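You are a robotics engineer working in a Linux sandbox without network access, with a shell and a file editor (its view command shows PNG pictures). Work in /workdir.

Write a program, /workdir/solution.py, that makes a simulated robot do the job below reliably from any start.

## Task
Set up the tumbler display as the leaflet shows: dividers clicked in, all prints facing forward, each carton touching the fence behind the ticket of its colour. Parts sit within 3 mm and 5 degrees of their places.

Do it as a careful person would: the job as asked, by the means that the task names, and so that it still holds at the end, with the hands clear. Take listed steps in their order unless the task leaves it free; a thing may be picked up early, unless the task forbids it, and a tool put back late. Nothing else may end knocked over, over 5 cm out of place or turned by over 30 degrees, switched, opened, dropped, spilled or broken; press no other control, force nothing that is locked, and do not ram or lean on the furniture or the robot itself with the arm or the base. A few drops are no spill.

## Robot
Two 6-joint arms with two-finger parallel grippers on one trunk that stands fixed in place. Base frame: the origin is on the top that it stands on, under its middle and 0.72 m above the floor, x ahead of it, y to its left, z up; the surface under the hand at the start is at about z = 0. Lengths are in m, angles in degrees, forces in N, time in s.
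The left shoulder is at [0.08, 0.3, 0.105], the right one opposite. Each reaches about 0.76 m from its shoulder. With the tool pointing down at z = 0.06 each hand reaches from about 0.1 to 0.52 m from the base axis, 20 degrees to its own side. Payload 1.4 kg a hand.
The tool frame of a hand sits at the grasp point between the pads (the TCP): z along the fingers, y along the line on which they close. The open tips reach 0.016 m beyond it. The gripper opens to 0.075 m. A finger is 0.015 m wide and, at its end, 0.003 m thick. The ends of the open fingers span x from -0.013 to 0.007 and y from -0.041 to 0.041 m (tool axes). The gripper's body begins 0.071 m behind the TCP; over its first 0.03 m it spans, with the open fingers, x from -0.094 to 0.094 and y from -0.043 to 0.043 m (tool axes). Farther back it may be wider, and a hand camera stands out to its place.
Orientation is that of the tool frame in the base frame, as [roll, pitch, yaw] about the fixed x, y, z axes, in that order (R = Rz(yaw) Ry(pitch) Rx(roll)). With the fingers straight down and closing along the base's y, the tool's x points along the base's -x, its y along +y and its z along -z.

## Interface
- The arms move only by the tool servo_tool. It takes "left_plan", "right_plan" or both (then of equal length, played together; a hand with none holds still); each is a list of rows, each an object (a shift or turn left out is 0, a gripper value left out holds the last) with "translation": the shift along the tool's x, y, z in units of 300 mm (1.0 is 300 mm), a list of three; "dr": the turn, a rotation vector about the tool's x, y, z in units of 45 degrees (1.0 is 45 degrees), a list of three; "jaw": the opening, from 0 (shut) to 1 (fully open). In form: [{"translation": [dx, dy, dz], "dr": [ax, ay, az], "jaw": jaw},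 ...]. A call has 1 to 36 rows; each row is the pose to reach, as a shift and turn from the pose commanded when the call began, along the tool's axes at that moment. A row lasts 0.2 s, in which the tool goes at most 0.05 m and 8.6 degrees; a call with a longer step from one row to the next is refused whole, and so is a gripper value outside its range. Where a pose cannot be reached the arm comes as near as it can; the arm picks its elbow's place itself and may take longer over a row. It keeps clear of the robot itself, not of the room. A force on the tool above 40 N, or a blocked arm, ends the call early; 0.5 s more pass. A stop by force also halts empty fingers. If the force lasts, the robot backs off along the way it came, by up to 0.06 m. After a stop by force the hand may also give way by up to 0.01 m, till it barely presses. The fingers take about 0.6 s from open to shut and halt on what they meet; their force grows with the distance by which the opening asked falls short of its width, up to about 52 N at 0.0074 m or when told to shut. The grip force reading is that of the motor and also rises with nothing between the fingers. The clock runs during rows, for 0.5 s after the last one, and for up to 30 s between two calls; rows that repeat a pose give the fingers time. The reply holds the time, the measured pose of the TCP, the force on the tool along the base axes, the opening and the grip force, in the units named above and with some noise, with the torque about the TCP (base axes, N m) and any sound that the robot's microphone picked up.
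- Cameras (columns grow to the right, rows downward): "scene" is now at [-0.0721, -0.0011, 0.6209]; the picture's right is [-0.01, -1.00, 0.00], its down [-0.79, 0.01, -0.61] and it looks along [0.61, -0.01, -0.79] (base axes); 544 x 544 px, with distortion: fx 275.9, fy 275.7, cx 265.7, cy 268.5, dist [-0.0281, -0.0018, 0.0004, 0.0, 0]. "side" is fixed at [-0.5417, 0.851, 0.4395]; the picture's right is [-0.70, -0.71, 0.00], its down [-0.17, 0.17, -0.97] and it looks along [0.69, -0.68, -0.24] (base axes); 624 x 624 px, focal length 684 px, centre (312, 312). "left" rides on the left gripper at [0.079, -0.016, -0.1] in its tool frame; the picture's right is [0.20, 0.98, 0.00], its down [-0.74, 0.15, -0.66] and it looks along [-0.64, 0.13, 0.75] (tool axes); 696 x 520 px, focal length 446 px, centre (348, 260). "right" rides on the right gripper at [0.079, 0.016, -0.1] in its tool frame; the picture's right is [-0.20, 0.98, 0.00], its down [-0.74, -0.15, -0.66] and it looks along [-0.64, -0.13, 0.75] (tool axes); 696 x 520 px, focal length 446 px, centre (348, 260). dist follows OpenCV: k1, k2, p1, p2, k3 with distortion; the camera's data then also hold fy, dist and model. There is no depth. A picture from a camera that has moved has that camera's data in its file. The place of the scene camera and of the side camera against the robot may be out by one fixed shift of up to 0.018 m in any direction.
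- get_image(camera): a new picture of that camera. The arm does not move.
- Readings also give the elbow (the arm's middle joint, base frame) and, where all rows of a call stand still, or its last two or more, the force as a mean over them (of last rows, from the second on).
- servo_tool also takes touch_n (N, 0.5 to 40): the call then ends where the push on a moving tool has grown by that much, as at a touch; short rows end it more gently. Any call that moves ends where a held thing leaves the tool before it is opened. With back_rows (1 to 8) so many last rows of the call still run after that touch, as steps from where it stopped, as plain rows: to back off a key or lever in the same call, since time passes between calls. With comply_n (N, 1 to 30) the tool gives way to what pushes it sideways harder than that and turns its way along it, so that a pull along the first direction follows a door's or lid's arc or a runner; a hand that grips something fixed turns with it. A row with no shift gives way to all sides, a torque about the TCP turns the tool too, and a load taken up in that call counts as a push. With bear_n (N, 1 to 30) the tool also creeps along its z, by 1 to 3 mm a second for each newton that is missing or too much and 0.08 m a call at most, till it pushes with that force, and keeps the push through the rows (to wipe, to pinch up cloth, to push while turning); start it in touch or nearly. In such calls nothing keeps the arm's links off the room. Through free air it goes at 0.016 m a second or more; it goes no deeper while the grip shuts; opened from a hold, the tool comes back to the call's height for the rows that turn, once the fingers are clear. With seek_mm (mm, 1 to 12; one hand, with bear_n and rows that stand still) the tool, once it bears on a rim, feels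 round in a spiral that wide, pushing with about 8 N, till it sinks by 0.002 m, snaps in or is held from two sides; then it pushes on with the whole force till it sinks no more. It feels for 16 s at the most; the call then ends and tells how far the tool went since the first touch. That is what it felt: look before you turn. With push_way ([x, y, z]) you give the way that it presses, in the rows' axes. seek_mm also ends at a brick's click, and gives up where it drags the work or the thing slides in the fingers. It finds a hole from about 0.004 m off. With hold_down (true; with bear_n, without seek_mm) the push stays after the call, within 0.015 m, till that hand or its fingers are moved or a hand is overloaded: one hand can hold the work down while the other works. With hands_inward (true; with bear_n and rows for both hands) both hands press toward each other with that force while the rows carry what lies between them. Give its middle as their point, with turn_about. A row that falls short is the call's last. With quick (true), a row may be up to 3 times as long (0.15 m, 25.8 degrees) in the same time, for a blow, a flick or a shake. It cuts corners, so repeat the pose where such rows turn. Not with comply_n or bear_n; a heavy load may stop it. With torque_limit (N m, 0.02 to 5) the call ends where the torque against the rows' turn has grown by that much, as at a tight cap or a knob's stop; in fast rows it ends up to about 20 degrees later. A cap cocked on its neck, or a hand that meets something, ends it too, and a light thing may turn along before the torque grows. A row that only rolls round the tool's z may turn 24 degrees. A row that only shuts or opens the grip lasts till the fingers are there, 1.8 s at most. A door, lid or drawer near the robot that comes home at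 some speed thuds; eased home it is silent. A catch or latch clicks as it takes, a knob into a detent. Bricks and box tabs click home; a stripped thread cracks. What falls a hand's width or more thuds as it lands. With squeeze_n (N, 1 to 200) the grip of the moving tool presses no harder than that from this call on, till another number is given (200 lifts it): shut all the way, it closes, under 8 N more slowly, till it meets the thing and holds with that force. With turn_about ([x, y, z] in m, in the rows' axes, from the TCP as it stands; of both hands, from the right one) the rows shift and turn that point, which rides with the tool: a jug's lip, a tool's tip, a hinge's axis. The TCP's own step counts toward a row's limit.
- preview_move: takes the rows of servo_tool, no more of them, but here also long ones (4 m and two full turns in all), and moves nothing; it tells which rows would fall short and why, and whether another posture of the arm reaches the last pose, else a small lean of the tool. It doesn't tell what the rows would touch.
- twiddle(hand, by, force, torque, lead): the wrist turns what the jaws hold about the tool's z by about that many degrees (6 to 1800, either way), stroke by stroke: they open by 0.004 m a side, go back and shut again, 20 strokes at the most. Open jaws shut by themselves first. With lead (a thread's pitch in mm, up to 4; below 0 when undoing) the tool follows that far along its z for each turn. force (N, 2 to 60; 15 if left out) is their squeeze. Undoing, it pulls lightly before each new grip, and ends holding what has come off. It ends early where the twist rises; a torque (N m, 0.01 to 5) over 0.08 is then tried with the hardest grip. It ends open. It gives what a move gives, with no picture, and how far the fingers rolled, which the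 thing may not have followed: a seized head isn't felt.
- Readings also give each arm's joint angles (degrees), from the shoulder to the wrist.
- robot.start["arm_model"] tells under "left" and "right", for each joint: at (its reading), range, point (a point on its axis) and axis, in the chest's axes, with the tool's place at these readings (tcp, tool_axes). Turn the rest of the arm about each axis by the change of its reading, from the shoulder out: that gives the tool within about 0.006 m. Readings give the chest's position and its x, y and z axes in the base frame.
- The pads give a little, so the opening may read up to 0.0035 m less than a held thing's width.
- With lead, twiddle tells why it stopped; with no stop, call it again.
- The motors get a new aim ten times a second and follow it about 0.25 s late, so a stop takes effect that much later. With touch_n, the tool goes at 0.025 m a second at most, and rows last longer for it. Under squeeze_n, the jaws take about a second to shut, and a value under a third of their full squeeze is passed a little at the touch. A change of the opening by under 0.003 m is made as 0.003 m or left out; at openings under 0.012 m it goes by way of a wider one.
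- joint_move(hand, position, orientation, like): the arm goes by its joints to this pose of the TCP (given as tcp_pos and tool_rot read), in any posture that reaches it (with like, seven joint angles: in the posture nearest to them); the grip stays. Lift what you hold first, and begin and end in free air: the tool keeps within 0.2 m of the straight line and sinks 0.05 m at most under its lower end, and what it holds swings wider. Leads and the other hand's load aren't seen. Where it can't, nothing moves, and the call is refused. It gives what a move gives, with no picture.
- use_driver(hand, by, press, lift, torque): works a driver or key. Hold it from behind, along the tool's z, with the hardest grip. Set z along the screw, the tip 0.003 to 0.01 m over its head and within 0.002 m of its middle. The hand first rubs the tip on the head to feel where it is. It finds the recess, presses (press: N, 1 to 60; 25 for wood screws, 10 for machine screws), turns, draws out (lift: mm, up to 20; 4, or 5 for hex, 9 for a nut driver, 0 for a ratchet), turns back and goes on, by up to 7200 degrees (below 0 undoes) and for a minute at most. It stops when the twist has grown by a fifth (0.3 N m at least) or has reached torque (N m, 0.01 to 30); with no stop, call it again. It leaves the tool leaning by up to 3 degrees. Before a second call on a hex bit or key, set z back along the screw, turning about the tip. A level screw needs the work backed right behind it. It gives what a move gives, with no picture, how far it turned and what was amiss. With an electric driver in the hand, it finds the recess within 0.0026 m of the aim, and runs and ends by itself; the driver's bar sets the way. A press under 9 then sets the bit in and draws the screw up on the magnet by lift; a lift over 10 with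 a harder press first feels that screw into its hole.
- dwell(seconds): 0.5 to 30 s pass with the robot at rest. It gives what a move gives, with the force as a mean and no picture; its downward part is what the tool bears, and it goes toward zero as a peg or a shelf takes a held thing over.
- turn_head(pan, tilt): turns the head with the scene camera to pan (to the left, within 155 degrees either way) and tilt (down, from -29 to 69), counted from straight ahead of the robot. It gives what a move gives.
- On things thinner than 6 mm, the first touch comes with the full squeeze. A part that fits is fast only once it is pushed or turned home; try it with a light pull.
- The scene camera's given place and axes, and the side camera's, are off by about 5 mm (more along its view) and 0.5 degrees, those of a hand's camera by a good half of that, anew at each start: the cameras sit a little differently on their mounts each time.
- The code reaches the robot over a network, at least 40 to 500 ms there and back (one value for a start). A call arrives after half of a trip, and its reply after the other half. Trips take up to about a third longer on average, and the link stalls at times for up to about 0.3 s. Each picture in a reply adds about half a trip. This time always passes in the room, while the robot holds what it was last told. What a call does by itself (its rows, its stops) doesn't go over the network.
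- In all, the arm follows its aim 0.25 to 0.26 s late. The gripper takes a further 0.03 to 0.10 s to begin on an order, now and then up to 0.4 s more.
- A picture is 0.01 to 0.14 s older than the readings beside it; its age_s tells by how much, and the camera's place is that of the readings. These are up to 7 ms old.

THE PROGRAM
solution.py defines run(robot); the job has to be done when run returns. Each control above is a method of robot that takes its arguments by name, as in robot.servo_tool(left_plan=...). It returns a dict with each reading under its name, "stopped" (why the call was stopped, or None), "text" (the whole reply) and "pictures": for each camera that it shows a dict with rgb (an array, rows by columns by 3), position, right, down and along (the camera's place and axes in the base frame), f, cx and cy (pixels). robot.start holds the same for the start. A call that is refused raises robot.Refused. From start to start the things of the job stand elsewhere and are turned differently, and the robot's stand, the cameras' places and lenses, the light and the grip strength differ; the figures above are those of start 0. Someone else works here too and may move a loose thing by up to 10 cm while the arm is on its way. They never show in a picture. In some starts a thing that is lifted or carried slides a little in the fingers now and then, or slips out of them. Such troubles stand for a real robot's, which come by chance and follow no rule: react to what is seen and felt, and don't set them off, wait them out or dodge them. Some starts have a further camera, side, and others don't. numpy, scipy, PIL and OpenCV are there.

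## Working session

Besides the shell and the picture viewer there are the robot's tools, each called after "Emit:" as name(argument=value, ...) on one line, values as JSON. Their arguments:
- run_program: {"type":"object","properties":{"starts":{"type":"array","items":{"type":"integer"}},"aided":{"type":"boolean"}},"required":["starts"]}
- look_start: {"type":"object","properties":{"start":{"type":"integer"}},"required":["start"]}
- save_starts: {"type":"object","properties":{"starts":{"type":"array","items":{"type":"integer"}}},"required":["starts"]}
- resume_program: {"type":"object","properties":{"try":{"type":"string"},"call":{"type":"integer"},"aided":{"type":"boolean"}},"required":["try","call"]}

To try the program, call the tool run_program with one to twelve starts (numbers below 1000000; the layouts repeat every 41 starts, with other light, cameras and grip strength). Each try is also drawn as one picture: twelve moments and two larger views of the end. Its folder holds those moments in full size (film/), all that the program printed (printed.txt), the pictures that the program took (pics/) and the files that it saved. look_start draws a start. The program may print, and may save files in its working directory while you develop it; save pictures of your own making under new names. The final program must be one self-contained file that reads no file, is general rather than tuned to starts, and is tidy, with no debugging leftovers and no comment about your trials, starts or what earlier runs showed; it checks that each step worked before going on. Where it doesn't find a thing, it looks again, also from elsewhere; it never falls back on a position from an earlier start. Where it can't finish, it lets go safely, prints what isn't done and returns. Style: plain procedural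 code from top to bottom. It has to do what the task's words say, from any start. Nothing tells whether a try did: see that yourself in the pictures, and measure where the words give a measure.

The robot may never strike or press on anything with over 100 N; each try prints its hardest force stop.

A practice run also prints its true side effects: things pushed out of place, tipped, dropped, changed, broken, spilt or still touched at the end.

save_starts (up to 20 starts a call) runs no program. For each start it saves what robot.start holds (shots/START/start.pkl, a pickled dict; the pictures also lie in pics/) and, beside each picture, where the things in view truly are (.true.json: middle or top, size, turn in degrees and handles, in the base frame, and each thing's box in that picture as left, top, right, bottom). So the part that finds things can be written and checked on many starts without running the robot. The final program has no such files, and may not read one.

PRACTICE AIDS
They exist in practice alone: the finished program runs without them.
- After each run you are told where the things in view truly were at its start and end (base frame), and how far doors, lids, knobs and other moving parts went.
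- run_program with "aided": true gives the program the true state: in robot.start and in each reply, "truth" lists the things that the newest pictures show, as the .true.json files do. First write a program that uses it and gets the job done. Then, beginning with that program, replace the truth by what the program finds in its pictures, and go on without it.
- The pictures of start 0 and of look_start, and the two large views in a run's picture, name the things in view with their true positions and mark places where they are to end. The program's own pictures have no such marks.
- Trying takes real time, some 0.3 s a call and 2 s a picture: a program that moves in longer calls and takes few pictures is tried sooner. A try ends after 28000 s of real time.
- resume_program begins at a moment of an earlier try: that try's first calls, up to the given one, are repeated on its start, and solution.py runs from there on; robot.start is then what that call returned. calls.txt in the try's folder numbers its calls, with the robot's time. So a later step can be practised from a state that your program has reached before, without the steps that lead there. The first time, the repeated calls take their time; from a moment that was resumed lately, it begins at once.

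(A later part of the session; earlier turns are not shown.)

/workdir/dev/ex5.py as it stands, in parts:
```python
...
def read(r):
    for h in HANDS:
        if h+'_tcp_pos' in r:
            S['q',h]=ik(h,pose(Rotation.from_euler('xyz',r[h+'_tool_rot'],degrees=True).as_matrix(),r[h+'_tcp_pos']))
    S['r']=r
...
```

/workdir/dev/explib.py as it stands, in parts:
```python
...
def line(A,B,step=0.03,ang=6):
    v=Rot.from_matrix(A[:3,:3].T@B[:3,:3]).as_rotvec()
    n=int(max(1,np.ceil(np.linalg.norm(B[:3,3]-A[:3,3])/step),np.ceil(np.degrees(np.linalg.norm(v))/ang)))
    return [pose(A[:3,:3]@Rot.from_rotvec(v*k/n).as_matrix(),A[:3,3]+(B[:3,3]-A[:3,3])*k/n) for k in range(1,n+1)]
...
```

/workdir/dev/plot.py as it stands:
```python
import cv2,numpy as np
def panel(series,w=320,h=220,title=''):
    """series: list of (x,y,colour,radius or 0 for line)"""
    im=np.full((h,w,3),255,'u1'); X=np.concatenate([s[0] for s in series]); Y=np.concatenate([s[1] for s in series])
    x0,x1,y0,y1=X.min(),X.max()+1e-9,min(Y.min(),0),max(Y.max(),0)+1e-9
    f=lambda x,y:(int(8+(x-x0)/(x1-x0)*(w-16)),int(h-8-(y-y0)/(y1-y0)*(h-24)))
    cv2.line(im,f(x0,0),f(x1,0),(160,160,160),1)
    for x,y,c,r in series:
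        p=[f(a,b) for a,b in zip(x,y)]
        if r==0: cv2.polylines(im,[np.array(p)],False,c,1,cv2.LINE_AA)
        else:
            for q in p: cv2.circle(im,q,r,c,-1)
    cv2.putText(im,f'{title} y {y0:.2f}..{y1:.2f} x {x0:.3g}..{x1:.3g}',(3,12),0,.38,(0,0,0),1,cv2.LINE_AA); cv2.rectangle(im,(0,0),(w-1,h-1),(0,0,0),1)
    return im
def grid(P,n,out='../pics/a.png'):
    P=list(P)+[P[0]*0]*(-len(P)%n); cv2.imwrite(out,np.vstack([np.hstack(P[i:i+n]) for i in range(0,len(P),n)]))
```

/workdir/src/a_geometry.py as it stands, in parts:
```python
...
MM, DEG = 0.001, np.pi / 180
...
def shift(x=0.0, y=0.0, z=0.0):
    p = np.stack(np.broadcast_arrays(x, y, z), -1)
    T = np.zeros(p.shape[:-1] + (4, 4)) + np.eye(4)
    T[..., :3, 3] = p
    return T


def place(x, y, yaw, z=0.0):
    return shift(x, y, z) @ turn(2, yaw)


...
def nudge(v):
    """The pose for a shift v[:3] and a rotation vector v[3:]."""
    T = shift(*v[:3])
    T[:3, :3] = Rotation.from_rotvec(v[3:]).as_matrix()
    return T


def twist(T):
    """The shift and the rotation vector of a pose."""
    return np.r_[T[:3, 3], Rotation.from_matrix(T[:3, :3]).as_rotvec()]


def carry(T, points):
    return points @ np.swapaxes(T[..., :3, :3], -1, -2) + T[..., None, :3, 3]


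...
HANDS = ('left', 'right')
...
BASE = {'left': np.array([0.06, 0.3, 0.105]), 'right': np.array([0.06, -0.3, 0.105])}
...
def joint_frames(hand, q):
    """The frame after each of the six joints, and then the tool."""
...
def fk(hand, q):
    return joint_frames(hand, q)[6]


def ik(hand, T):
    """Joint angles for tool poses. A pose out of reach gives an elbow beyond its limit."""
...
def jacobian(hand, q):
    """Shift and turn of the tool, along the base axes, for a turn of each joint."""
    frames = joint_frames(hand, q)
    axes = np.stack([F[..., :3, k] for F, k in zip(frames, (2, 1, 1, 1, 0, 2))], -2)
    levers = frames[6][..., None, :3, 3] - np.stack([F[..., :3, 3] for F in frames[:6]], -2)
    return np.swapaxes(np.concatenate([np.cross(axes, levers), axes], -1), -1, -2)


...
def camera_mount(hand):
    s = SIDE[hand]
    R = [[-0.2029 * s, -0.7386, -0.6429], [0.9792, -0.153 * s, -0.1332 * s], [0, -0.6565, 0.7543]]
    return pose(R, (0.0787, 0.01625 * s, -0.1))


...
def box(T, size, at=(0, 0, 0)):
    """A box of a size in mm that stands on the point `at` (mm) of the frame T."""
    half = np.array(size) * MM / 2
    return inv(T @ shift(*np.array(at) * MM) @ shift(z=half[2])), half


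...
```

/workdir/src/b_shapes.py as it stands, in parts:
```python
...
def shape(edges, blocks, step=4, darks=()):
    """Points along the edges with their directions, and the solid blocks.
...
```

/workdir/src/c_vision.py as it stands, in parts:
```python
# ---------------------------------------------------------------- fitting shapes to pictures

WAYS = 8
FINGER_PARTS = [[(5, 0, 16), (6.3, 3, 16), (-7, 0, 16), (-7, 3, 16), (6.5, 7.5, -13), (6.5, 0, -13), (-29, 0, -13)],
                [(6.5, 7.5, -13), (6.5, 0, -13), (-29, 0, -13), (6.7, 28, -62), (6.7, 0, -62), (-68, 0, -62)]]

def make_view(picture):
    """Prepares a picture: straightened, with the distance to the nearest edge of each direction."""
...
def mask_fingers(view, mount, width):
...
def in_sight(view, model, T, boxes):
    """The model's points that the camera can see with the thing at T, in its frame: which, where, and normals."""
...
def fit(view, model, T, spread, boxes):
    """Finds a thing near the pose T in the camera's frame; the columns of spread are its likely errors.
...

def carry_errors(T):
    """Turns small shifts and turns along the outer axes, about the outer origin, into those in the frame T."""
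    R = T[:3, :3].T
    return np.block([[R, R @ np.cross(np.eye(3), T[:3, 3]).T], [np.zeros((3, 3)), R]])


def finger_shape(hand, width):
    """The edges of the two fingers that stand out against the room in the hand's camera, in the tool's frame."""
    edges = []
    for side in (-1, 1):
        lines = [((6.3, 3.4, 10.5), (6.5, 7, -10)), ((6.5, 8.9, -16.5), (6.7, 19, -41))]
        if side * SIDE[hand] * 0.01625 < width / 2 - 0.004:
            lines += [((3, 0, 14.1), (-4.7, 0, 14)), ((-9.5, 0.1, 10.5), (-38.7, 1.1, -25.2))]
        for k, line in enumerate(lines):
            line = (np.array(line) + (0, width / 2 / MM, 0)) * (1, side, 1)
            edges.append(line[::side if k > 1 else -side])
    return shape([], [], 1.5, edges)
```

View /workdir/pics/a.png

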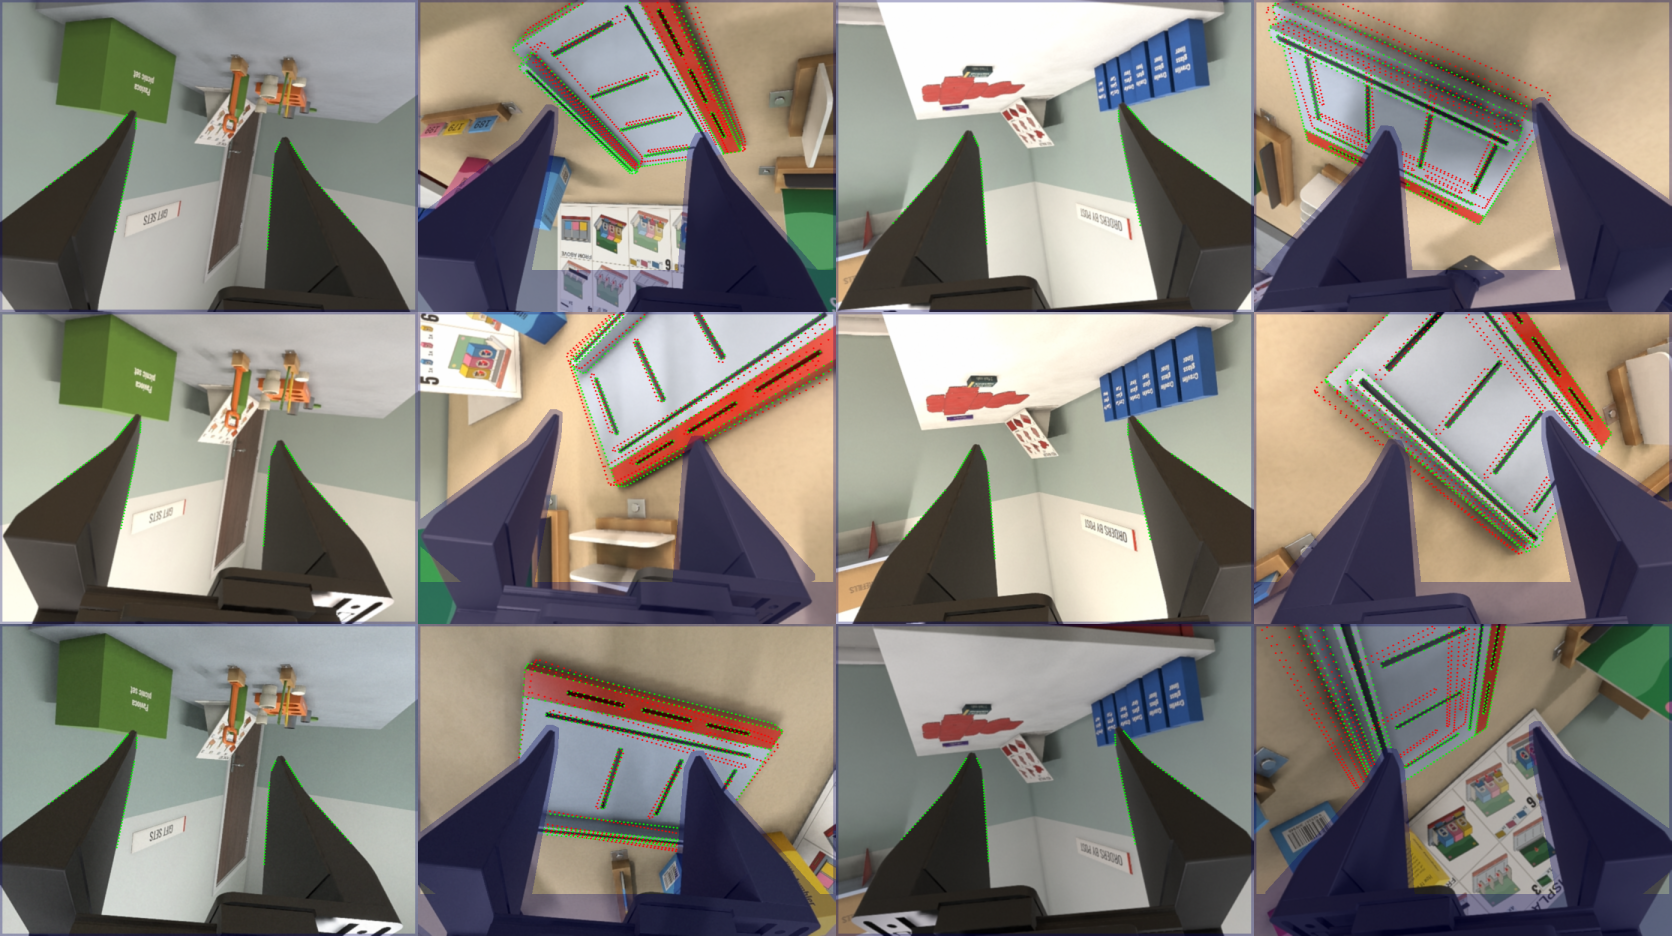

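```bash
cd /workdir/dev; cat > an4.py <<'EOF'
import pickle,time,sys
exec(''.join(open(f'../src/{n}.py').read() for n in('a_geometry',)))
from scipy.optimize import least_squares
np.set_printoptions(precision=2,suppress=True,linewidth=190)
OUT=pickle.load(open('fits.pkl','rb'))
def torque(h,q):
    F=joint_frames(h,q); ms=[(1,(0,0,.13),1.5),(2,(-.02,0,.13),1.0),(3,(-.04,0,.04),.45),(5,(0,0,.05),.9)]
    tau=np.zeros(q.shape)
    for j,k in enumerate((2,1,1,1,0,2)):
        for l,c,m in ms:
            if l>=j: tau[...,j]+=(np.cross(carry(F[l],np.array([c]))[...,0,:]-F[j][...,:3,3],[0,0,-9.81*m])*F[j][...,:3,k]).sum(-1)
    return tau
def dirs(s,h):
    L=pickle.load(open(f'../runs/009_start{s}/log.pkl','rb')); out={}; prev=None; d=np.zeros(6)
    for x in L:
        if x[0]=='move' and x[1]==h:
            if prev is not None: d=np.clip(d+(x[3]-prev)/DEG/.3,-1,1)
            if np.abs(x[2][-1]-x[2][0]).max()>3*DEG and np.abs(x[2][-1]-x[3]).max()<2*DEG: d=np.clip((x[2][-1]-x[2][-3])/DEG/.3,-1,1)
            prev=x[3]
        if x[0]=='pic' and x[1]==h: out[x[2]]=d.copy()
    return out
for (s,h),V in OUT.items():
    V=[v for v in V if v[5]>.6]; q=np.array([v[1] for v in V]); T=np.array([v[2] for v in V]); M=V[0][3]; D=V[0][4]; tau=torque(h,q); dd=dirs(s,h); d=np.array([dd[v[0]] for v in V])
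    def res(x,use,full=False):
        x=x*use; b=(x[:6]+x[6:12]*tau+x[12:18]*d+x[33:39]*np.sin(q)+x[39:45]*np.cos(q))*DEG
        B=shift(*BASE[h])@nudge(np.r_[x[27:30]*MM,x[30:33]*DEG])@shift(*-BASE[h])
        E=inv(B@fk(h,q+b))@D@place(x[18]*MM,x[19]*MM,x[20]*DEG)@inv(M@nudge(np.r_[x[21:24]*MM,x[24:27]*DEG])@T)
        e=np.c_[E[:,:3,3]/MM,Rotation.from_matrix(E[:,:3,:3]).as_rotvec()/DEG]
        if full: return e
        return np.r_[(e/[.4,.4,.4,.1,.1,.1]).ravel(),x/np.r_[[2]*6,[2]*6,[.5]*6,.4,.4,.4,[1.]*3,[.3]*3,[2]*3,[.5]*3,[.5]*12]]
    print(s,h,len(V))
    for name,idx in (('off',np.r_[0:6,18:21]),('+grav',np.r_[0:12,18:21]),('+lash',np.r_[0:21]),('+mount',np.r_[0:27]),('+base',np.r_[0:33]),('+sin',np.r_[0:27,33:45])):
        use=np.zeros(45); use[idx]=1; r=least_squares(res,np.zeros(45),args=(use,),loss='soft_l1',f_scale=2); e=res(r.x,use,True)
        print('  ',name,e.std(0),*([r.x[:6],r.x[7:12],r.x[12:18],r.x[21:27]] if name=='+mount' else [r.x[27:33]] if name=='+base' else []))
EOF
python3 an4.py
```

```text
0 left 25
   off [0.95 0.61 0.5  0.21 0.15 0.24]
   +grav [0.9  0.47 0.65 0.19 0.15 0.16]
   +lash [0.91 0.46 0.62 0.18 0.13 0.14]
   +mount [0.74 0.47 0.52 0.19 0.11 0.15] [ 0.54 -0.04 -1.44  1.28  0.05  2.04] [0.07 0.27 0.38 0.17 0.  ] [-0.1  -0.07  0.02  0.01 -0.02  0.  ] [-0.29 -0.69  2.33  0.08 -0.1   0.03]
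   +base [0.38 0.28 0.38 0.08 0.07 0.11] [ 3.94 -1.25 -1.07  0.13 -0.81  0.02]
   +sin [0.55 0.42 0.45 0.1  0.12 0.11]
0 right 25
   off [0.96 0.8  0.74 0.14 0.17 0.14]
   +grav [0.79 0.7  0.66 0.12 0.15 0.15]
   +lash [0.63 0.61 0.58 0.09 0.14 0.09]
   +mount [0.54 0.47 0.55 0.09 0.11 0.09] [-0.43 -0.01 -1.45  1.68  1.43 -1.56] [ 0.03  0.32  0.38  0.45 -0.  ] [-0.15 -0.    0.   -0.01 -0.   -0.04] [ 0.29 -0.93  2.14 -0.02  0.1  -0.03]
   +base [0.44 0.31 0.27 0.08 0.08 0.05] [ 4.21  2.61 -2.42 -0.18 -0.6  -0.03]
   +sin [0.55 0.42 0.55 0.09 0.11 0.08]
7 left 25
   off [0.79 1.22 1.48 0.22 0.22 0.19]
   +grav [0.8  0.98 1.5  0.12 0.11 0.18]
   +lash [0.72 0.93 1.41 0.11 0.12 0.19]
   +mount [0.72 0.81 1.38 0.09 0.1  0.18] [-0.09 -0.16 -4.67 -0.23  0.86  3.16] [0.15 0.8  0.11 1.17 0.  ] [-0.08 -0.07 -0.02  0.02 -0.01 -0.03] [-0.07 -1.68  0.72 -0.24  0.03  0.16]
   +base [0.46 0.41 1.09 0.11 0.06 0.08] [-0.6   1.67 -1.59  0.38 -0.49 -0.  ]
   +sin [0.67 0.62 1.35 0.1  0.08 0.12]
7 right 25
   off [0.77 0.85 0.89 0.16 0.13 0.17]
   +grav [0.72 0.66 0.83 0.14 0.13 0.14]
   +lash [0.54 0.6  0.74 0.12 0.11 0.14]
   +mount [0.53 0.35 0.63 0.13 0.1  0.14] [-0.1  -0.21 -1.99  1.96  2.05 -1.01] [0.08 0.33 0.26 0.82 0.  ] [-0.12  0.01 -0.01 -0.03 -0.03  0.02] [ 0.32 -1.3   2.5  -0.01  0.02 -0.09]
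   +base [0.38 0.47 0.56 0.1  0.09 0.11] [ 2.82  2.36 -2.4   0.03 -0.31 -0.01]
   +sin [0.44 0.37 0.42 0.1  0.1  0.07]
8 left 25
   off [0.57 0.59 0.69 0.19 0.19 0.2 ]
   +grav [0.56 0.48 0.53 0.17 0.14 0.2 ]
   +lash [0.45 0.44 0.51 0.16 0.14 0.2 ]
   +mount [0.37 0.46 0.44 0.14 0.14 0.19] [-0.75  0.1  -2.25 -0.11 -0.84  3.8 ] [ 0.08  0.35 -0.01  0.18  0.  ] [-0.09 -0.04  0.   -0.01 -0.03 -0.01] [-0.17 -0.37  0.83  0.11  0.1   0.21]
   +base [0.35 0.51 0.55 0.1  0.09 0.13] [-0.06  0.35  1.65 -0.21 -0.49 -0.04]
   +sin [0.38 0.53 0.38 0.15 0.11 0.16]
8 right 25
   off [0.99 1.18 0.98 0.22 0.28 0.14]
   +grav [0.72 1.   0.9  0.22 0.25 0.14]
   +lash [0.66 0.91 0.87 0.21 0.24 0.12]
   +mount [0.65 0.73 0.83 0.24 0.22 0.12] [-2.12 -0.16  1.96  2.75 -0.28 -0.9 ] [ 0.01 -0.29  1.1  -0.11  0.  ] [-0.1  -0.03 -0.06  0.   -0.07 -0.03] [ 0.25 -1.47  1.81 -0.16  0.02 -0.06]
   +base [0.49 0.7  0.87 0.23 0.21 0.11] [ 9.39  2.4  -3.77 -0.04 -0.32 -0.06]
   +sin [0.69 0.49 0.92 0.15 0.2  0.1 ]
```

```bash
cd /workdir/src
python3 - <<'EOF'
s=open('c_vision.py').read()
a=s.index('def carry_errors'); b=s.index('def finger_shape')
s=s[:a]+s[b:]
s=s.replace("[((6.3, 3.4, 10.5), (6.5, 7, -10)), ((6.5, 8.9, -16.5), (6.7, 19, -41))]","[((6.1, 3.4, 12.5), (6.3, 7, -8)), ((6.3, 8.9, -14.5), (6.5, 19, -39))]")
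s=s.replace("[((3, 0, 14.1), (-4.7, 0, 14)), ((-9.5, 0.1, 10.5), (-38.7, 1.1, -25.2))]","[((2.8, 0, 16.1), (-4.9, 0, 16)), ((-9.7, 0.1, 12.5), (-38.9, 1.1, -23.2))]")
s=s.replace("""FINGER_PARTS = [[(5, 0, 16), (6.3, 3, 16), (-7, 0, 16), (-7, 3, 16), (6.5, 7.5, -13), (6.5, 0, -13), (-29, 0, -13)],
                [(6.5, 7.5, -13), (6.5, 0, -13), (-29, 0, -13), (6.7, 28, -62), (6.7, 0, -62), (-68, 0, -62)]]""",
"""FINGER_PARTS = [[(5, 0, 16), (6.3, 3, 16), (-7, 0, 16), (-7, 3, 16), (6.3, 7.5, -11), (6.3, 0, -11), (-29, 0, -11)],
                [(6.3, 7.5, -11), (6.3, 0, -11), (-29, 0, -11), (6.5, 29, -62), (6.5, 0, -62), (-70, 0, -62)]]""")
open('c_vision.py','w').write(s)
EOF
cat > d_belief.py <<'EOF'
# ---------------------------------------------------------------- what is known of the room
# A Kalman filter holds the errors of the arms' joints and the poses of the cameras and the things.
# Each thing rides on another ('on'): on the table (None), a rack, the deck or a hand.

THINGS = {}
ARMS = {}
WORLD = {'robot': None, 'errors': np.zeros((0, 0))}
JOINT_ERRORS = np.array([0.8, 0.7, 1.2, 1.6, 1.4, 2.6]) * DEG
JOINT_DRIFT = np.array([0.15, 0.15, 0.2, 0.25, 0.25, 0.25]) * DEG
# Mass (kg) and its middle for the links, by the frame that they ride in; how far each joint bends for a N m.
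MASSES = {1: (1.5, (0, 0, 0.13)), 2: (1.0, (-0.02, 0, 0.13)), 3: (0.45, (-0.04, 0, 0.04)), 5: (0.9, (0, 0, 0.05))}
FLEX = np.array([0.1, 0.08, 0.3, 0.35, 0.5, 0.5]) * DEG


def new_slot():
    WORLD['errors'] = np.pad(WORLD['errors'], (0, 6))
    return slice(len(WORLD['errors']) - 6, len(WORLD['errors']))


def doubt(name, sizes):
    """Adds to the uncertainty of a thing: mm along and degrees about its own axes."""
    slot = THINGS[name]['slot']
    WORLD['errors'][slot, slot] += np.diag((np.array(sizes) * np.repeat([MM, DEG], 3)) ** 2)


def set_thing(name, on, at, sizes, **more):
    """Puts a thing at a pose on another, with this uncertainty."""
    if name not in THINGS:
        THINGS[name] = {'slot': new_slot(), 'shape': None}
    THINGS[name].update(on=on, at=at, **more)
    WORLD['errors'][THINGS[name]['slot']] = WORLD['errors'][:, THINGS[name]['slot']] = 0
    doubt(name, sizes)


def sag(hand, q):
    """How far the joints bend, unseen by their motors, under the arm's weight."""
    frames, J = joint_frames(hand, q), jacobian(hand, q)
    torque = np.zeros(np.shape(q))
    for k, (mass, middle) in MASSES.items():
        lever = carry(frames[k], np.array([middle])) - frames[6][..., None, :3, 3]
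        rise = J[..., 2, :] + J[..., 3, :] * lever[..., 1] - J[..., 4, :] * lever[..., 0]
        torque -= 9.81 * mass * rise * (np.arange(6) <= k)
    return FLEX * torque


def true_angles(hand):
    return ARMS[hand]['q'] + ARMS[hand]['bias'] + sag(hand, ARMS[hand]['q'])


def motor_angles(hand, q):
    return q - ARMS[hand]['bias'] - sag(hand, q)


def pose_of(name):
    if name is None:
        return np.eye(4)
    if name in HANDS:
        return fk(name, true_angles(name))
    return pose_of(THINGS[name]['on']) @ THINGS[name]['at']


def outward(T):
    """Turns small shifts and turns in the frame T into those of the outer frame."""
    R = T[:3, :3]
    return np.block([[R, np.cross(T[:3, 3], R.T).T], [np.zeros((3, 3)), R]])


def errors_of(name):
    """How each error in the filter shifts and turns a thing, in the base frame."""
    if name is None:
        return np.zeros((6, len(WORLD['errors'])))
    if name in HANDS:
        A = errors_of(None)
        A[:, ARMS[name]['slot']] = outward(shift(*pose_of(name)[:3, 3])) @ jacobian(name, true_angles(name))
        return A
    A = errors_of(THINGS[name]['on'])
    A[:, THINGS[name]['slot']] = outward(pose_of(name))
    return A


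def boxes_of(names):
    return [box(pose_of(name), *block) for name in names if THINGS[name]['shape']
            for block in THINGS[name]['shape']['blocks']]


def locate(view, name, least=0.5, count=30):
    """Looks for a thing in a view, near where it should be, and learns from it. Tells whether it is there."""
    camera, P, here = view['camera'], WORLD['errors'], pose_of(name)
    T = inv(pose_of(camera)) @ here
    A = outward(inv(here)) @ (errors_of(name) - errors_of(camera))
    spread = np.linalg.cholesky(A @ P @ A.T + np.diag(np.repeat([0.05 * MM, 0.03 * DEG], 3) ** 2))
    boxes = [(to_box @ here, half) for to_box, half in boxes_of(THINGS)]
    z, info, share, seen = fit(view, THINGS[name]['shape'], T, spread, boxes)
    found = share >= least and seen >= count and z @ z < 40
    DEV.located(view, name, T, T @ nudge(spread @ z), boxes, share, seen, z, found)  #D
    if found:
        gain = P @ A.T @ inv(spread).T
        for _ in range(2):
            left = twist(inv(T) @ (T @ nudge(spread @ z))) - twist(inv(T) @ inv(pose_of(camera)) @ pose_of(name))
            change = gain @ np.linalg.solve(spread, left)
            for thing in THINGS.values():
                thing['at'] = thing['at'] @ nudge(change[thing['slot']])
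            for arm in ARMS.values():
                arm['bias'] = arm['bias'] + change[arm['slot']]
        WORLD['errors'] = P - gain @ (np.eye(6) - inv(info)) @ gain.T
    return found


def take_view(hand):
    """A picture from a hand's camera. The joints' errors drift as the arm moves."""
    arm, camera = ARMS[hand], hand + ' camera'
    view = make_view(WORLD['robot'].get_image(camera=hand)['pictures'][hand])
    arm['q'] = ik(hand, view['T'] @ inv(camera_mount(hand)))
    drift = 0.15 + min(1.0, norm(arm['q'] - arm['seen']) / (30 * DEG))
    WORLD['errors'][arm['slot'], arm['slot']] += np.diag(JOINT_DRIFT ** 2) * drift
    arm['seen'], view['camera'], view['bare'] = arm['q'], camera, view['clear'].copy()
    mask_fingers(view, THINGS[camera]['at'], arm['width'])
    return view

EOF
cd ../dev; cat > dbg.py <<'EOF'
import os,pickle,time
class DEV:
    n=0; last=None; im=None; log=[]; out='.'; quiet=False; truth=None
    def draw(im,view,model,T,boxes,col,scale=1):
        k,uv,n=in_sight(view,model,T,boxes)
        for u in uv: cv2.circle(im,tuple((((u+.5)*scale-.5)*16).astype(int)),12,col,-1,cv2.LINE_AA,4)
    def image(view,scale=1):
        im=np.clip(view['rgb'][...,::-1],0,255).astype('u1').copy()
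        return cv2.resize(im,None,fx=scale,fy=scale,interpolation=cv2.INTER_CUBIC)
    def located(view,name,T0,T1,boxes,share,seen,z,found):
        if view['rgb'] is not DEV.last: DEV.last=view['rgb']; DEV.n+=1; DEV.im=DEV.image(view); DEV.row=0
        m=THINGS[name]['shape']
        if not found: DEV.draw(DEV.im,view,m,T0,boxes,(255,0,255))
        DEV.draw(DEV.im,view,m,T1,boxes,(0,255,0) if found else (0,0,255)); DEV.row+=1
        cv2.putText(DEV.im,f'{DEV.n} {name} {share:.2f} {seen} z{norm(z):.1f}',(4,len(DEV.im)-16*DEV.row+10),0,.5,(0,255,255),1,cv2.LINE_AA)
        cv2.imwrite(f'{DEV.out}/v{DEV.n:03d}.jpg',DEV.im)
        v=twist(inv(T0)@T1)
        if not DEV.quiet: print(f'    v{DEV.n} {view["camera"][:5]} {name} {"ok" if found else "MISS"} {share:.2f}/{seen} z={norm(z):.1f}',f(v))
def f(v):
    v=np.asarray(v)
    if v.shape==(4,4): v=twist(v)
    return '['+' '.join('%.1f'%x for x in v[:3]/MM)+(' | '+' '.join('%.1f'%x for x in v[3:]/DEG) if len(v)>3 else '')+']'
def g(v,k=1): return '['+' '.join('%.*f'%(k,x) for x in np.ravel(v))+']'
EOF
cat > load.py <<'EOF'
import glob,pickle,time,sys
exec(''.join(open(n).read() for n in sorted(glob.glob('/workdir/src/[a-y]_*.py')))+open('/workdir/dev/dbg.py').read())
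np.set_printoptions(precision=2,suppress=True,linewidth=190)
from plot import *
import os; os.makedirs('/workdir/pics/v',exist_ok=True); DEV.out='/workdir/pics/v'
EOF
cat > an5.py <<'EOF'
exec(open('load.py').read())
class R:
    def get_image(self,camera): return {'pictures':{camera:self.p}}
WORLD['robot']=rb=R()
L=pickle.load(open(f'../runs/009_start0/log.pkl','rb'))
for h in HANDS:
    ARMS[h]=dict(q=np.zeros(6),seen=np.zeros(6),bias=np.zeros(6),slot=new_slot(),width=.075); WORLD['errors'][ARMS[h]['slot'],ARMS[h]['slot']]=np.diag(JOINT_ERRORS**2)
    set_thing(h+' camera',h,camera_mount(h),(3,3,3,.3,.3,.3)); set_thing(h+' fingers',h,np.eye(4),[0]*6,shape=finger_shape(h,.075))
set_thing('deck',None,place(.279,.031,-168*DEG),(1,1,.1,.02,.02,.5),shape=SHAPES['deck'])
V=[]
for x in L:
    if x[0]!='pic' or x[1]=='scene' or x[2][:4]=='step': continue
    _,h,tag,rb.p,q,w,_=x; v=take_view(h)
    if tag=='park': v['clear']=v['bare']; locate(v,h+' fingers'); continue
    locate(v,'deck'); V.append((h,tag,rb.p,pose_of(h+' camera')))
print(ARMS['left']['bias']/DEG,ARMS['right']['bias']/DEG,f(pose_of('deck')))
L=pickle.load(open(f'../runs/005_start0/log.pkl','rb'))
for tag,c,p,r in L:
    if c in HANDS:
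        rb.p=p; v=take_view(c); 
        if tag[:4]=='deck' or tag=='rack0': locate(v,'deck')
        V.append((c,'o'+tag,p,pose_of(c+' camera')))
pickle.dump(V,open('views0.pkl','wb'))
EOF
python3 an5.py
```

```text
    v1 left  left fingers ok 0.95/130 z=1.6 [-1.9 0.8 -4.0 | -0.0 0.1 0.1]
    v2 left  deck ok 0.89/700 z=1.7 [4.4 -1.5 -7.4 | 0.1 -1.0 1.7]
    v3 left  deck ok 0.88/480 z=2.5 [0.1 -2.5 -1.6 | -0.2 0.4 0.4]
    v4 left  deck ok 0.88/487 z=2.4 [1.5 0.6 0.1 | 0.0 -0.1 -0.2]
    v5 left  deck ok 0.86/603 z=1.9 [0.1 -1.7 -3.0 | -0.4 -0.3 0.1]
    v6 left  deck ok 0.90/669 z=1.8 [2.4 2.2 1.4 | 0.4 -0.2 -0.3]
    v7 left  deck ok 0.86/546 z=1.3 [0.1 1.1 1.6 | 0.2 0.2 -0.3]
    v8 left  deck ok 0.88/644 z=1.5 [-2.0 0.0 1.0 | 0.2 0.1 0.3]
    v9 left  deck ok 0.92/511 z=1.0 [-1.4 -0.4 -0.8 | -0.1 0.1 0.2]
    v10 left  deck ok 0.91/511 z=1.4 [0.9 0.4 -0.2 | 0.0 -0.0 -0.2]
    v11 left  deck ok 0.91/549 z=0.8 [0.3 -0.7 -0.2 | -0.1 -0.2 0.1]
    v12 left  deck ok 0.93/693 z=2.1 [-0.2 -1.4 -2.3 | -0.3 0.0 -0.4]
    v13 left  deck ok 0.84/586 z=2.8 [0.5 2.0 4.2 | 0.7 -0.3 0.2]
    v14 left  deck ok 0.87/544 z=0.9 [1.2 -0.4 -0.7 | -0.0 -0.1 -0.1]
    v15 left  deck ok 0.89/548 z=0.9 [0.7 -0.3 -1.3 | -0.1 -0.3 0.1]
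    v16 left  deck ok 0.90/527 z=0.5 [-0.4 -0.2 -0.0 | -0.1 0.1 0.0]
    v17 left  deck ok 0.93/592 z=1.3 [2.3 0.7 -0.6 | 0.0 -0.2 -0.3]
    v18 left  deck ok 0.92/374 z=1.4 [-1.9 -0.4 -0.8 | -0.1 0.2 -0.1]
    v19 left  deck ok 0.91/630 z=1.4 [0.8 1.9 1.0 | 0.5 -0.2 0.0]
    v20 left  deck ok 0.88/408 z=1.3 [-0.8 -1.4 -2.1 | -0.2 -0.1 0.3]
    v21 right right fingers ok 0.96/130 z=1.4 [1.5 0.0 -2.9 | 0.3 -0.1 -0.1]
    v22 right deck ok 0.86/695 z=2.2 [8.1 -3.5 -5.6 | -1.5 -1.2 -1.1]
    v23 right deck ok 0.82/456 z=3.7 [-1.9 4.4 -4.6 | 0.4 -0.3 -0.4]
    v24 right deck ok 0.81/451 z=2.4 [0.8 -1.3 -0.0 | -0.2 -0.1 0.2]
    v25 right deck ok 0.86/661 z=2.1 [-1.7 2.1 0.5 | 0.0 0.3 -0.4]
    v26 right deck ok 0.87/531 z=1.3 [1.7 -1.2 0.1 | -0.0 -0.0 0.3]
    v27 right deck ok 0.90/635 z=1.2 [-0.3 -1.0 1.8 | -0.2 0.1 -0.1]
    v28 right deck ok 0.88/559 z=1.1 [-0.8 1.0 -0.3 | 0.0 -0.1 -0.3]
    v29 right deck ok 0.87/654 z=1.0 [-0.2 0.4 0.5 | -0.0 0.2 -0.0]
    v30 right deck ok 0.86/661 z=2.5 [1.1 -1.0 0.3 | -0.1 0.0 0.2]
    v31 right deck ok 0.89/692 z=1.2 [-0.9 0.8 -1.3 | 0.2 0.1 0.1]
    v32 right deck ok 0.87/536 z=0.8 [-0.4 -1.1 1.0 | -0.3 0.1 -0.2]
    v33 right deck ok 0.88/465 z=0.9 [0.1 0.1 0.4 | -0.0 -0.2 -0.1]
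    v34 right deck ok 0.85/683 z=1.2 [0.1 -1.5 1.6 | -0.1 0.2 0.3]
    v35 right deck ok 0.87/523 z=2.1 [1.4 1.9 -3.2 | 0.3 -0.5 -0.2]
    v36 right deck ok 0.86/524 z=3.3 [1.1 -1.6 0.1 | -0.2 -0.0 0.3]
    v37 right deck ok 0.84/689 z=0.7 [-0.7 -0.5 1.2 | -0.1 0.2 0.1]
    v38 right deck ok 0.86/592 z=1.3 [-0.1 -0.3 1.5 | -0.1 -0.0 -0.1]
    v39 right deck ok 0.87/696 z=1.2 [-1.1 1.3 -0.6 | 0.1 -0.1 -0.3]
    v40 right deck ok 0.88/565 z=1.0 [-0.1 0.8 0.8 | 0.1 0.1 -0.0]
[-0.24 -0.13 -1.65  1.45  0.3   1.95] [-0.04  0.05 -1.4   1.56  1.37 -1.53] [274.3 30.1 0.0 | -0.0 0.0 -168.1]
    v41 left  deck ok 0.86/600 z=1.5 [2.2 1.8 0.6 | 0.3 -0.2 -0.2]
    v42 left  deck ok 0.88/589 z=1.6 [0.6 -2.8 -1.1 | -0.4 -0.3 0.1]
    v43 left  deck ok 0.87/398 z=0.5 [-0.1 -0.0 -0.4 | -0.0 -0.0 -0.0]
    v44 left  deck ok 0.88/441 z=1.7 [1.2 0.4 0.1 | -0.1 0.1 -0.4]
    v45 left  deck ok 0.87/489 z=1.4 [0.2 -0.4 -0.1 | -0.1 -0.3 0.3]
    v46 left  deck ok 0.87/332 z=2.5 [-3.9 -2.5 -2.3 | -0.5 0.5 0.3]
```

```bash
cd /workdir/dev; cat > an6.py <<'EOF'
exec(open('load.py').read())
V=pickle.load(open('views0.pkl','rb'))
def rect(v,z,x0,x1,y0,y1,s=4):
    h,tag,p,C=v; X,Y=np.meshgrid(np.arange(x1,x0,-1/s),np.arange(y1,y0,-1/s),indexing='ij'); P=carry(inv(C),np.stack([X,Y,X*0+z],-1).reshape(-1,3)*MM)
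    uv=(P[:,:2]/P[:,2:]*446.1+[348,260]).reshape(X.shape+(2,)).astype('f4'); im=cv2.remap(np.ascontiguousarray(p['rgb'][...,::-1]),uv,None,cv2.INTER_CUBIC)
    for x in range(x0,x1,20): cv2.putText(im,str(x),(0,int((x1-x)*s)),0,.35,(255,0,0)); cv2.line(im,(0,int((x1-x)*s)),(30,int((x1-x)*s)),(255,0,0))
    for y in range(y0,y1,20): cv2.putText(im,str(y),(int((y1-y)*s),10),0,.35,(255,0,0)); cv2.line(im,(int((y1-y)*s),0),(int((y1-y)*s),20),(255,0,0))
    return im
D={v[1]:v for v in V if v[1][0]=='o'}
grid([rect(D[k],z,230,510,150,450,2.4) for k,z in (('orack0',16),('orack1',16),('orack2',16),('orack3',16))],2)
grid([cv2.resize(D[k][2]['rgb'][...,::-1],None,fx=1.3,fy=1.3,interpolation=cv2.INTER_CUBIC) for k in ('orack0','orack1','orack3','oright1')],2,'../pics/b.png')
EOF
python3 an6.py
```

```text
(no output)
```

View /workdir/pics/a.png

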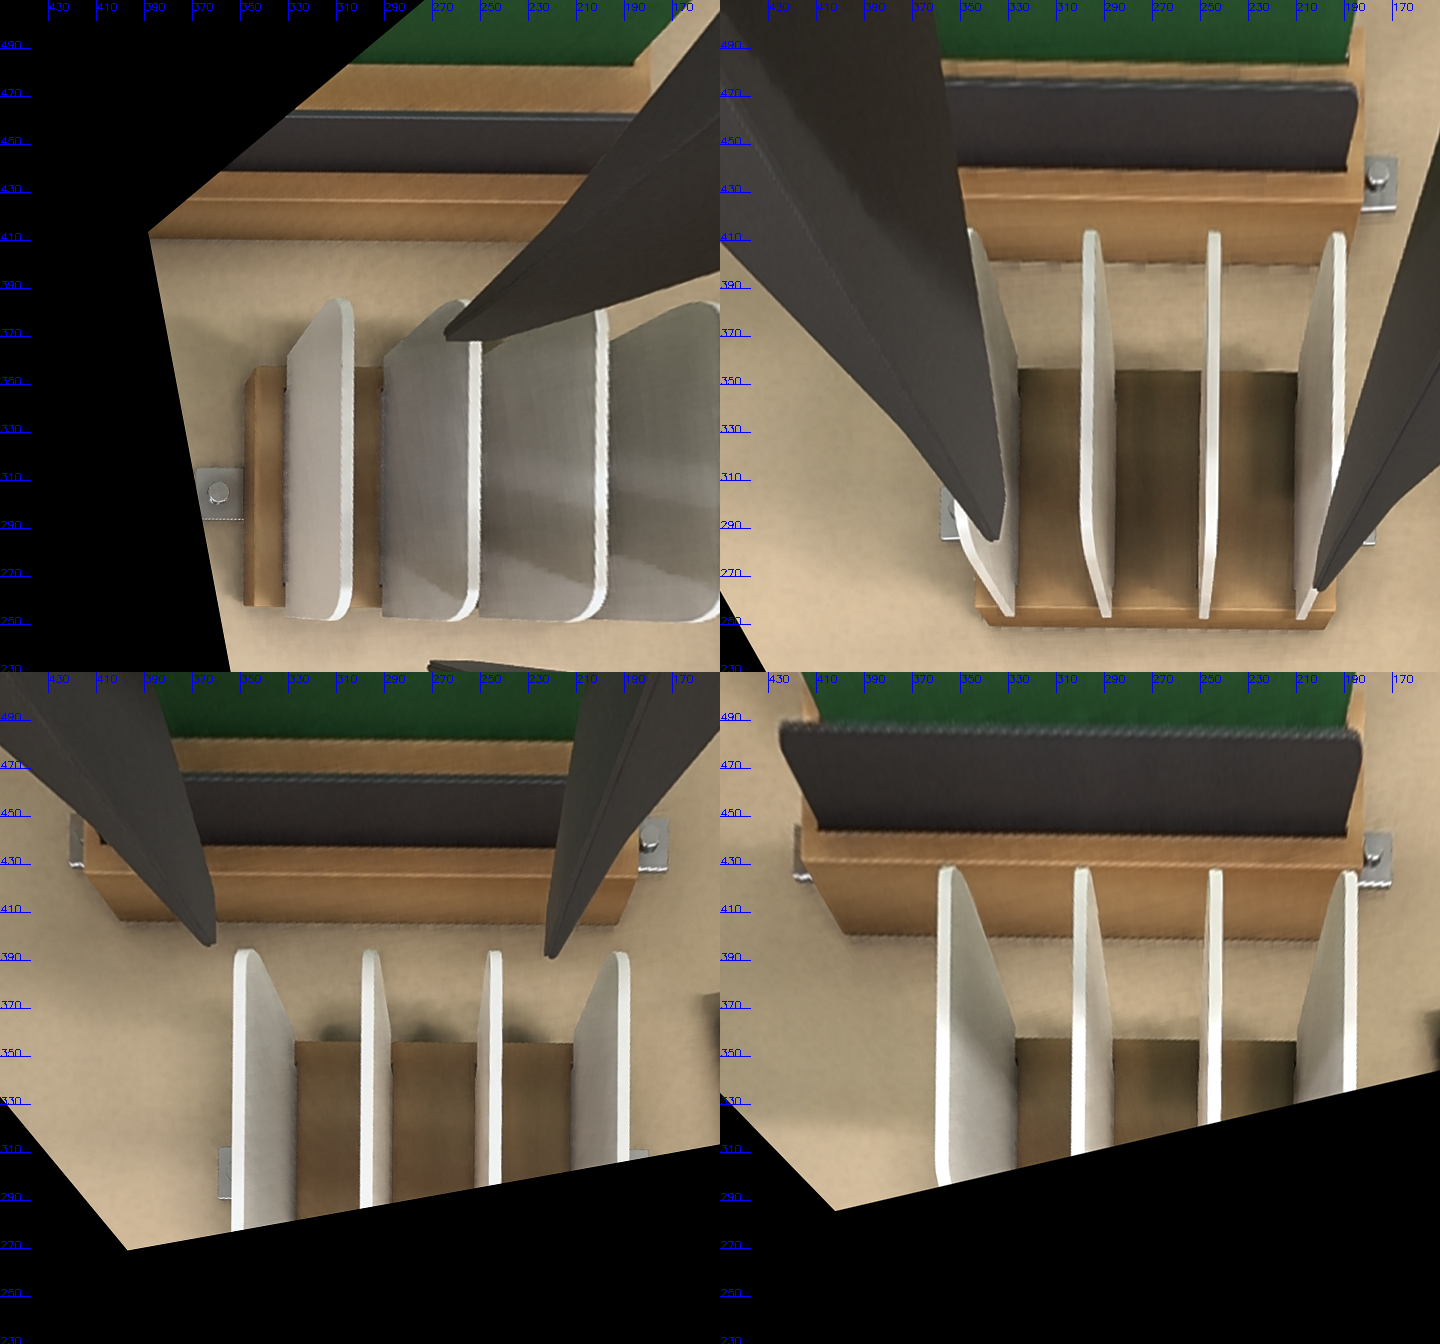

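View /workdir/pics/b.png

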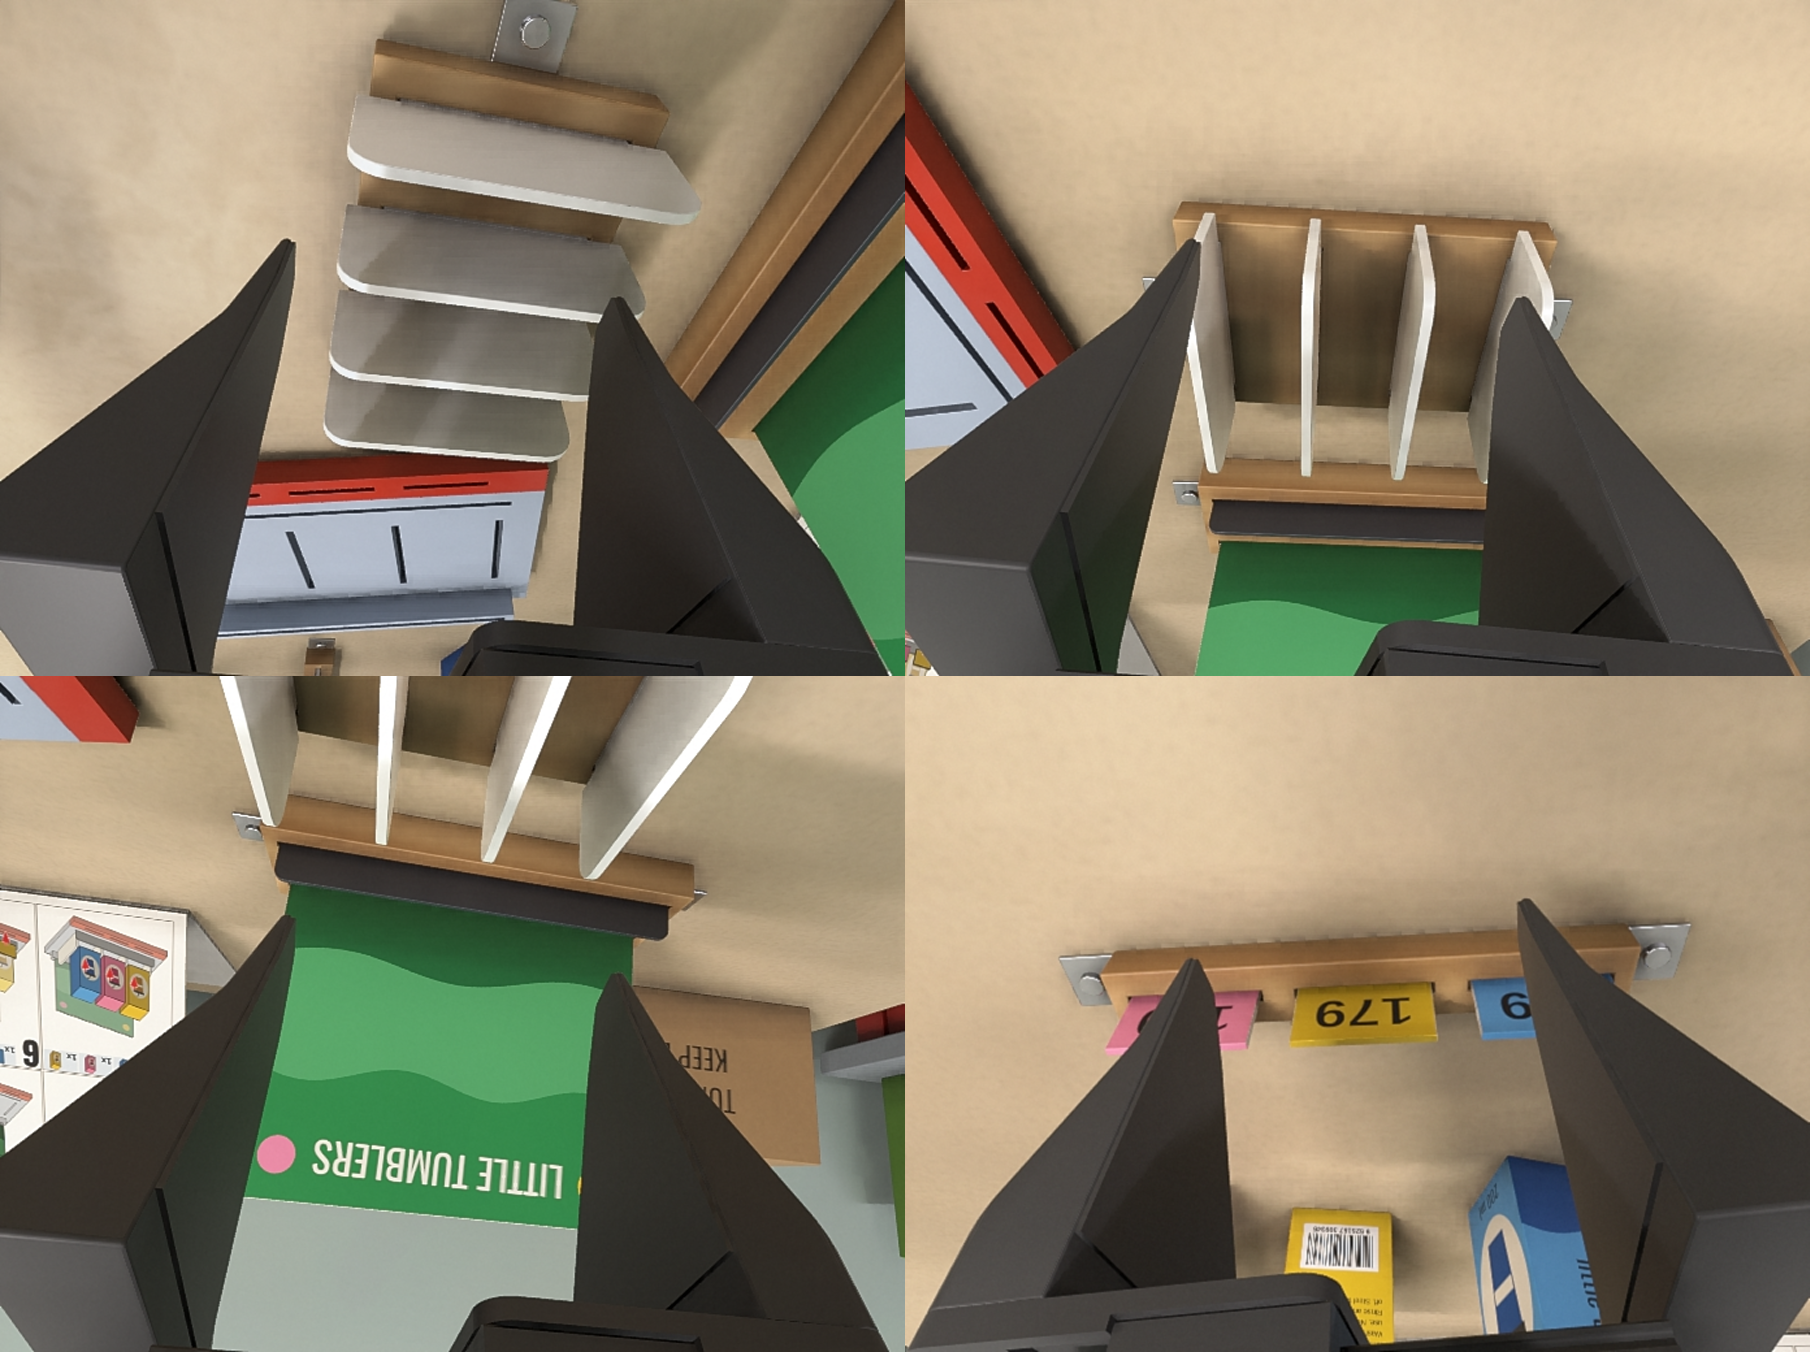

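```bash
cd /workdir/dev; cat > an7.py <<'EOF'
exec(open('load.py').read())
P=[]
for s in (0,7,8):
    L=pickle.load(open(f'../runs/009_start{s}/log.pkl','rb')); h='right'
    M=[x for x in L if x[0]=='move' and x[1]==h]
    e=np.array([x[2][-1]-x[3] for x in M])/DEG; tau=np.array([jacobian(h,x[3]).T@np.r_[x[4][h+'_contact_force'],x[4][h+'_moment']] for x in M]); d=np.array([x[2][-1]-x[2][-2] for x in M])
    for j in range(6): P.append(panel([(e[m,j],tau[m,j],c,2) for m,c in((d[:,j]>0,(0,0,255)),(d[:,j]<0,(255,0,0)))],title=f'{s} j{j}',w=300,h=220))
grid(P,6)
print(M[5][4])
EOF
python3 an7.py
```

```text
{'stopped': None, 'time': 136.8, 'left_tcp_pos': [0.2077, 0.2968, 0.0834], 'left_tool_rot': [128.5, -6.8, 94.9], 'left_contact_force': [-0.4, -0.3, -0.2], 'left_moment': [-0.04, -0.01, 0.01], 'left_gripper_width': 0.075, 'left_gripper_force': 0.1, 'left_joint angles': [72.1, -52.9, 0.0, 159.0, 64.4, 141.2, -20.8], 'left_elbow': [0.0021, 0.4809, 0.264], 'right_tcp_pos': [0.1804, -0.0949, 0.1207], 'right_tool_rot': [177.5, 11.7, -173.6], 'right_contact_force': [-0.1, 0.9, 0.3], 'right_moment': [-0.01, -0.01, 0.02], 'right_gripper_width': 0.075, 'right_gripper_force': 0.1, 'right_joint angles': [56.7, -10.1, 0.0, 113.8, 66.9, 97.3, 49.4], 'right_elbow': [0.0461, -0.3221, 0.3649], "right joints allow a turn about the tool's z of": [70.0, -180.0], 'chest position': [-0.0, -0.0001, 0.1048], 'chest axes': [[1.0, 0.0, 0.0], [0.0, 1.0, 0.0], [0.0, 0.0, 1.0]], 'head pan, tilt': [0.3, 58.2], 'pictures': {}}
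```

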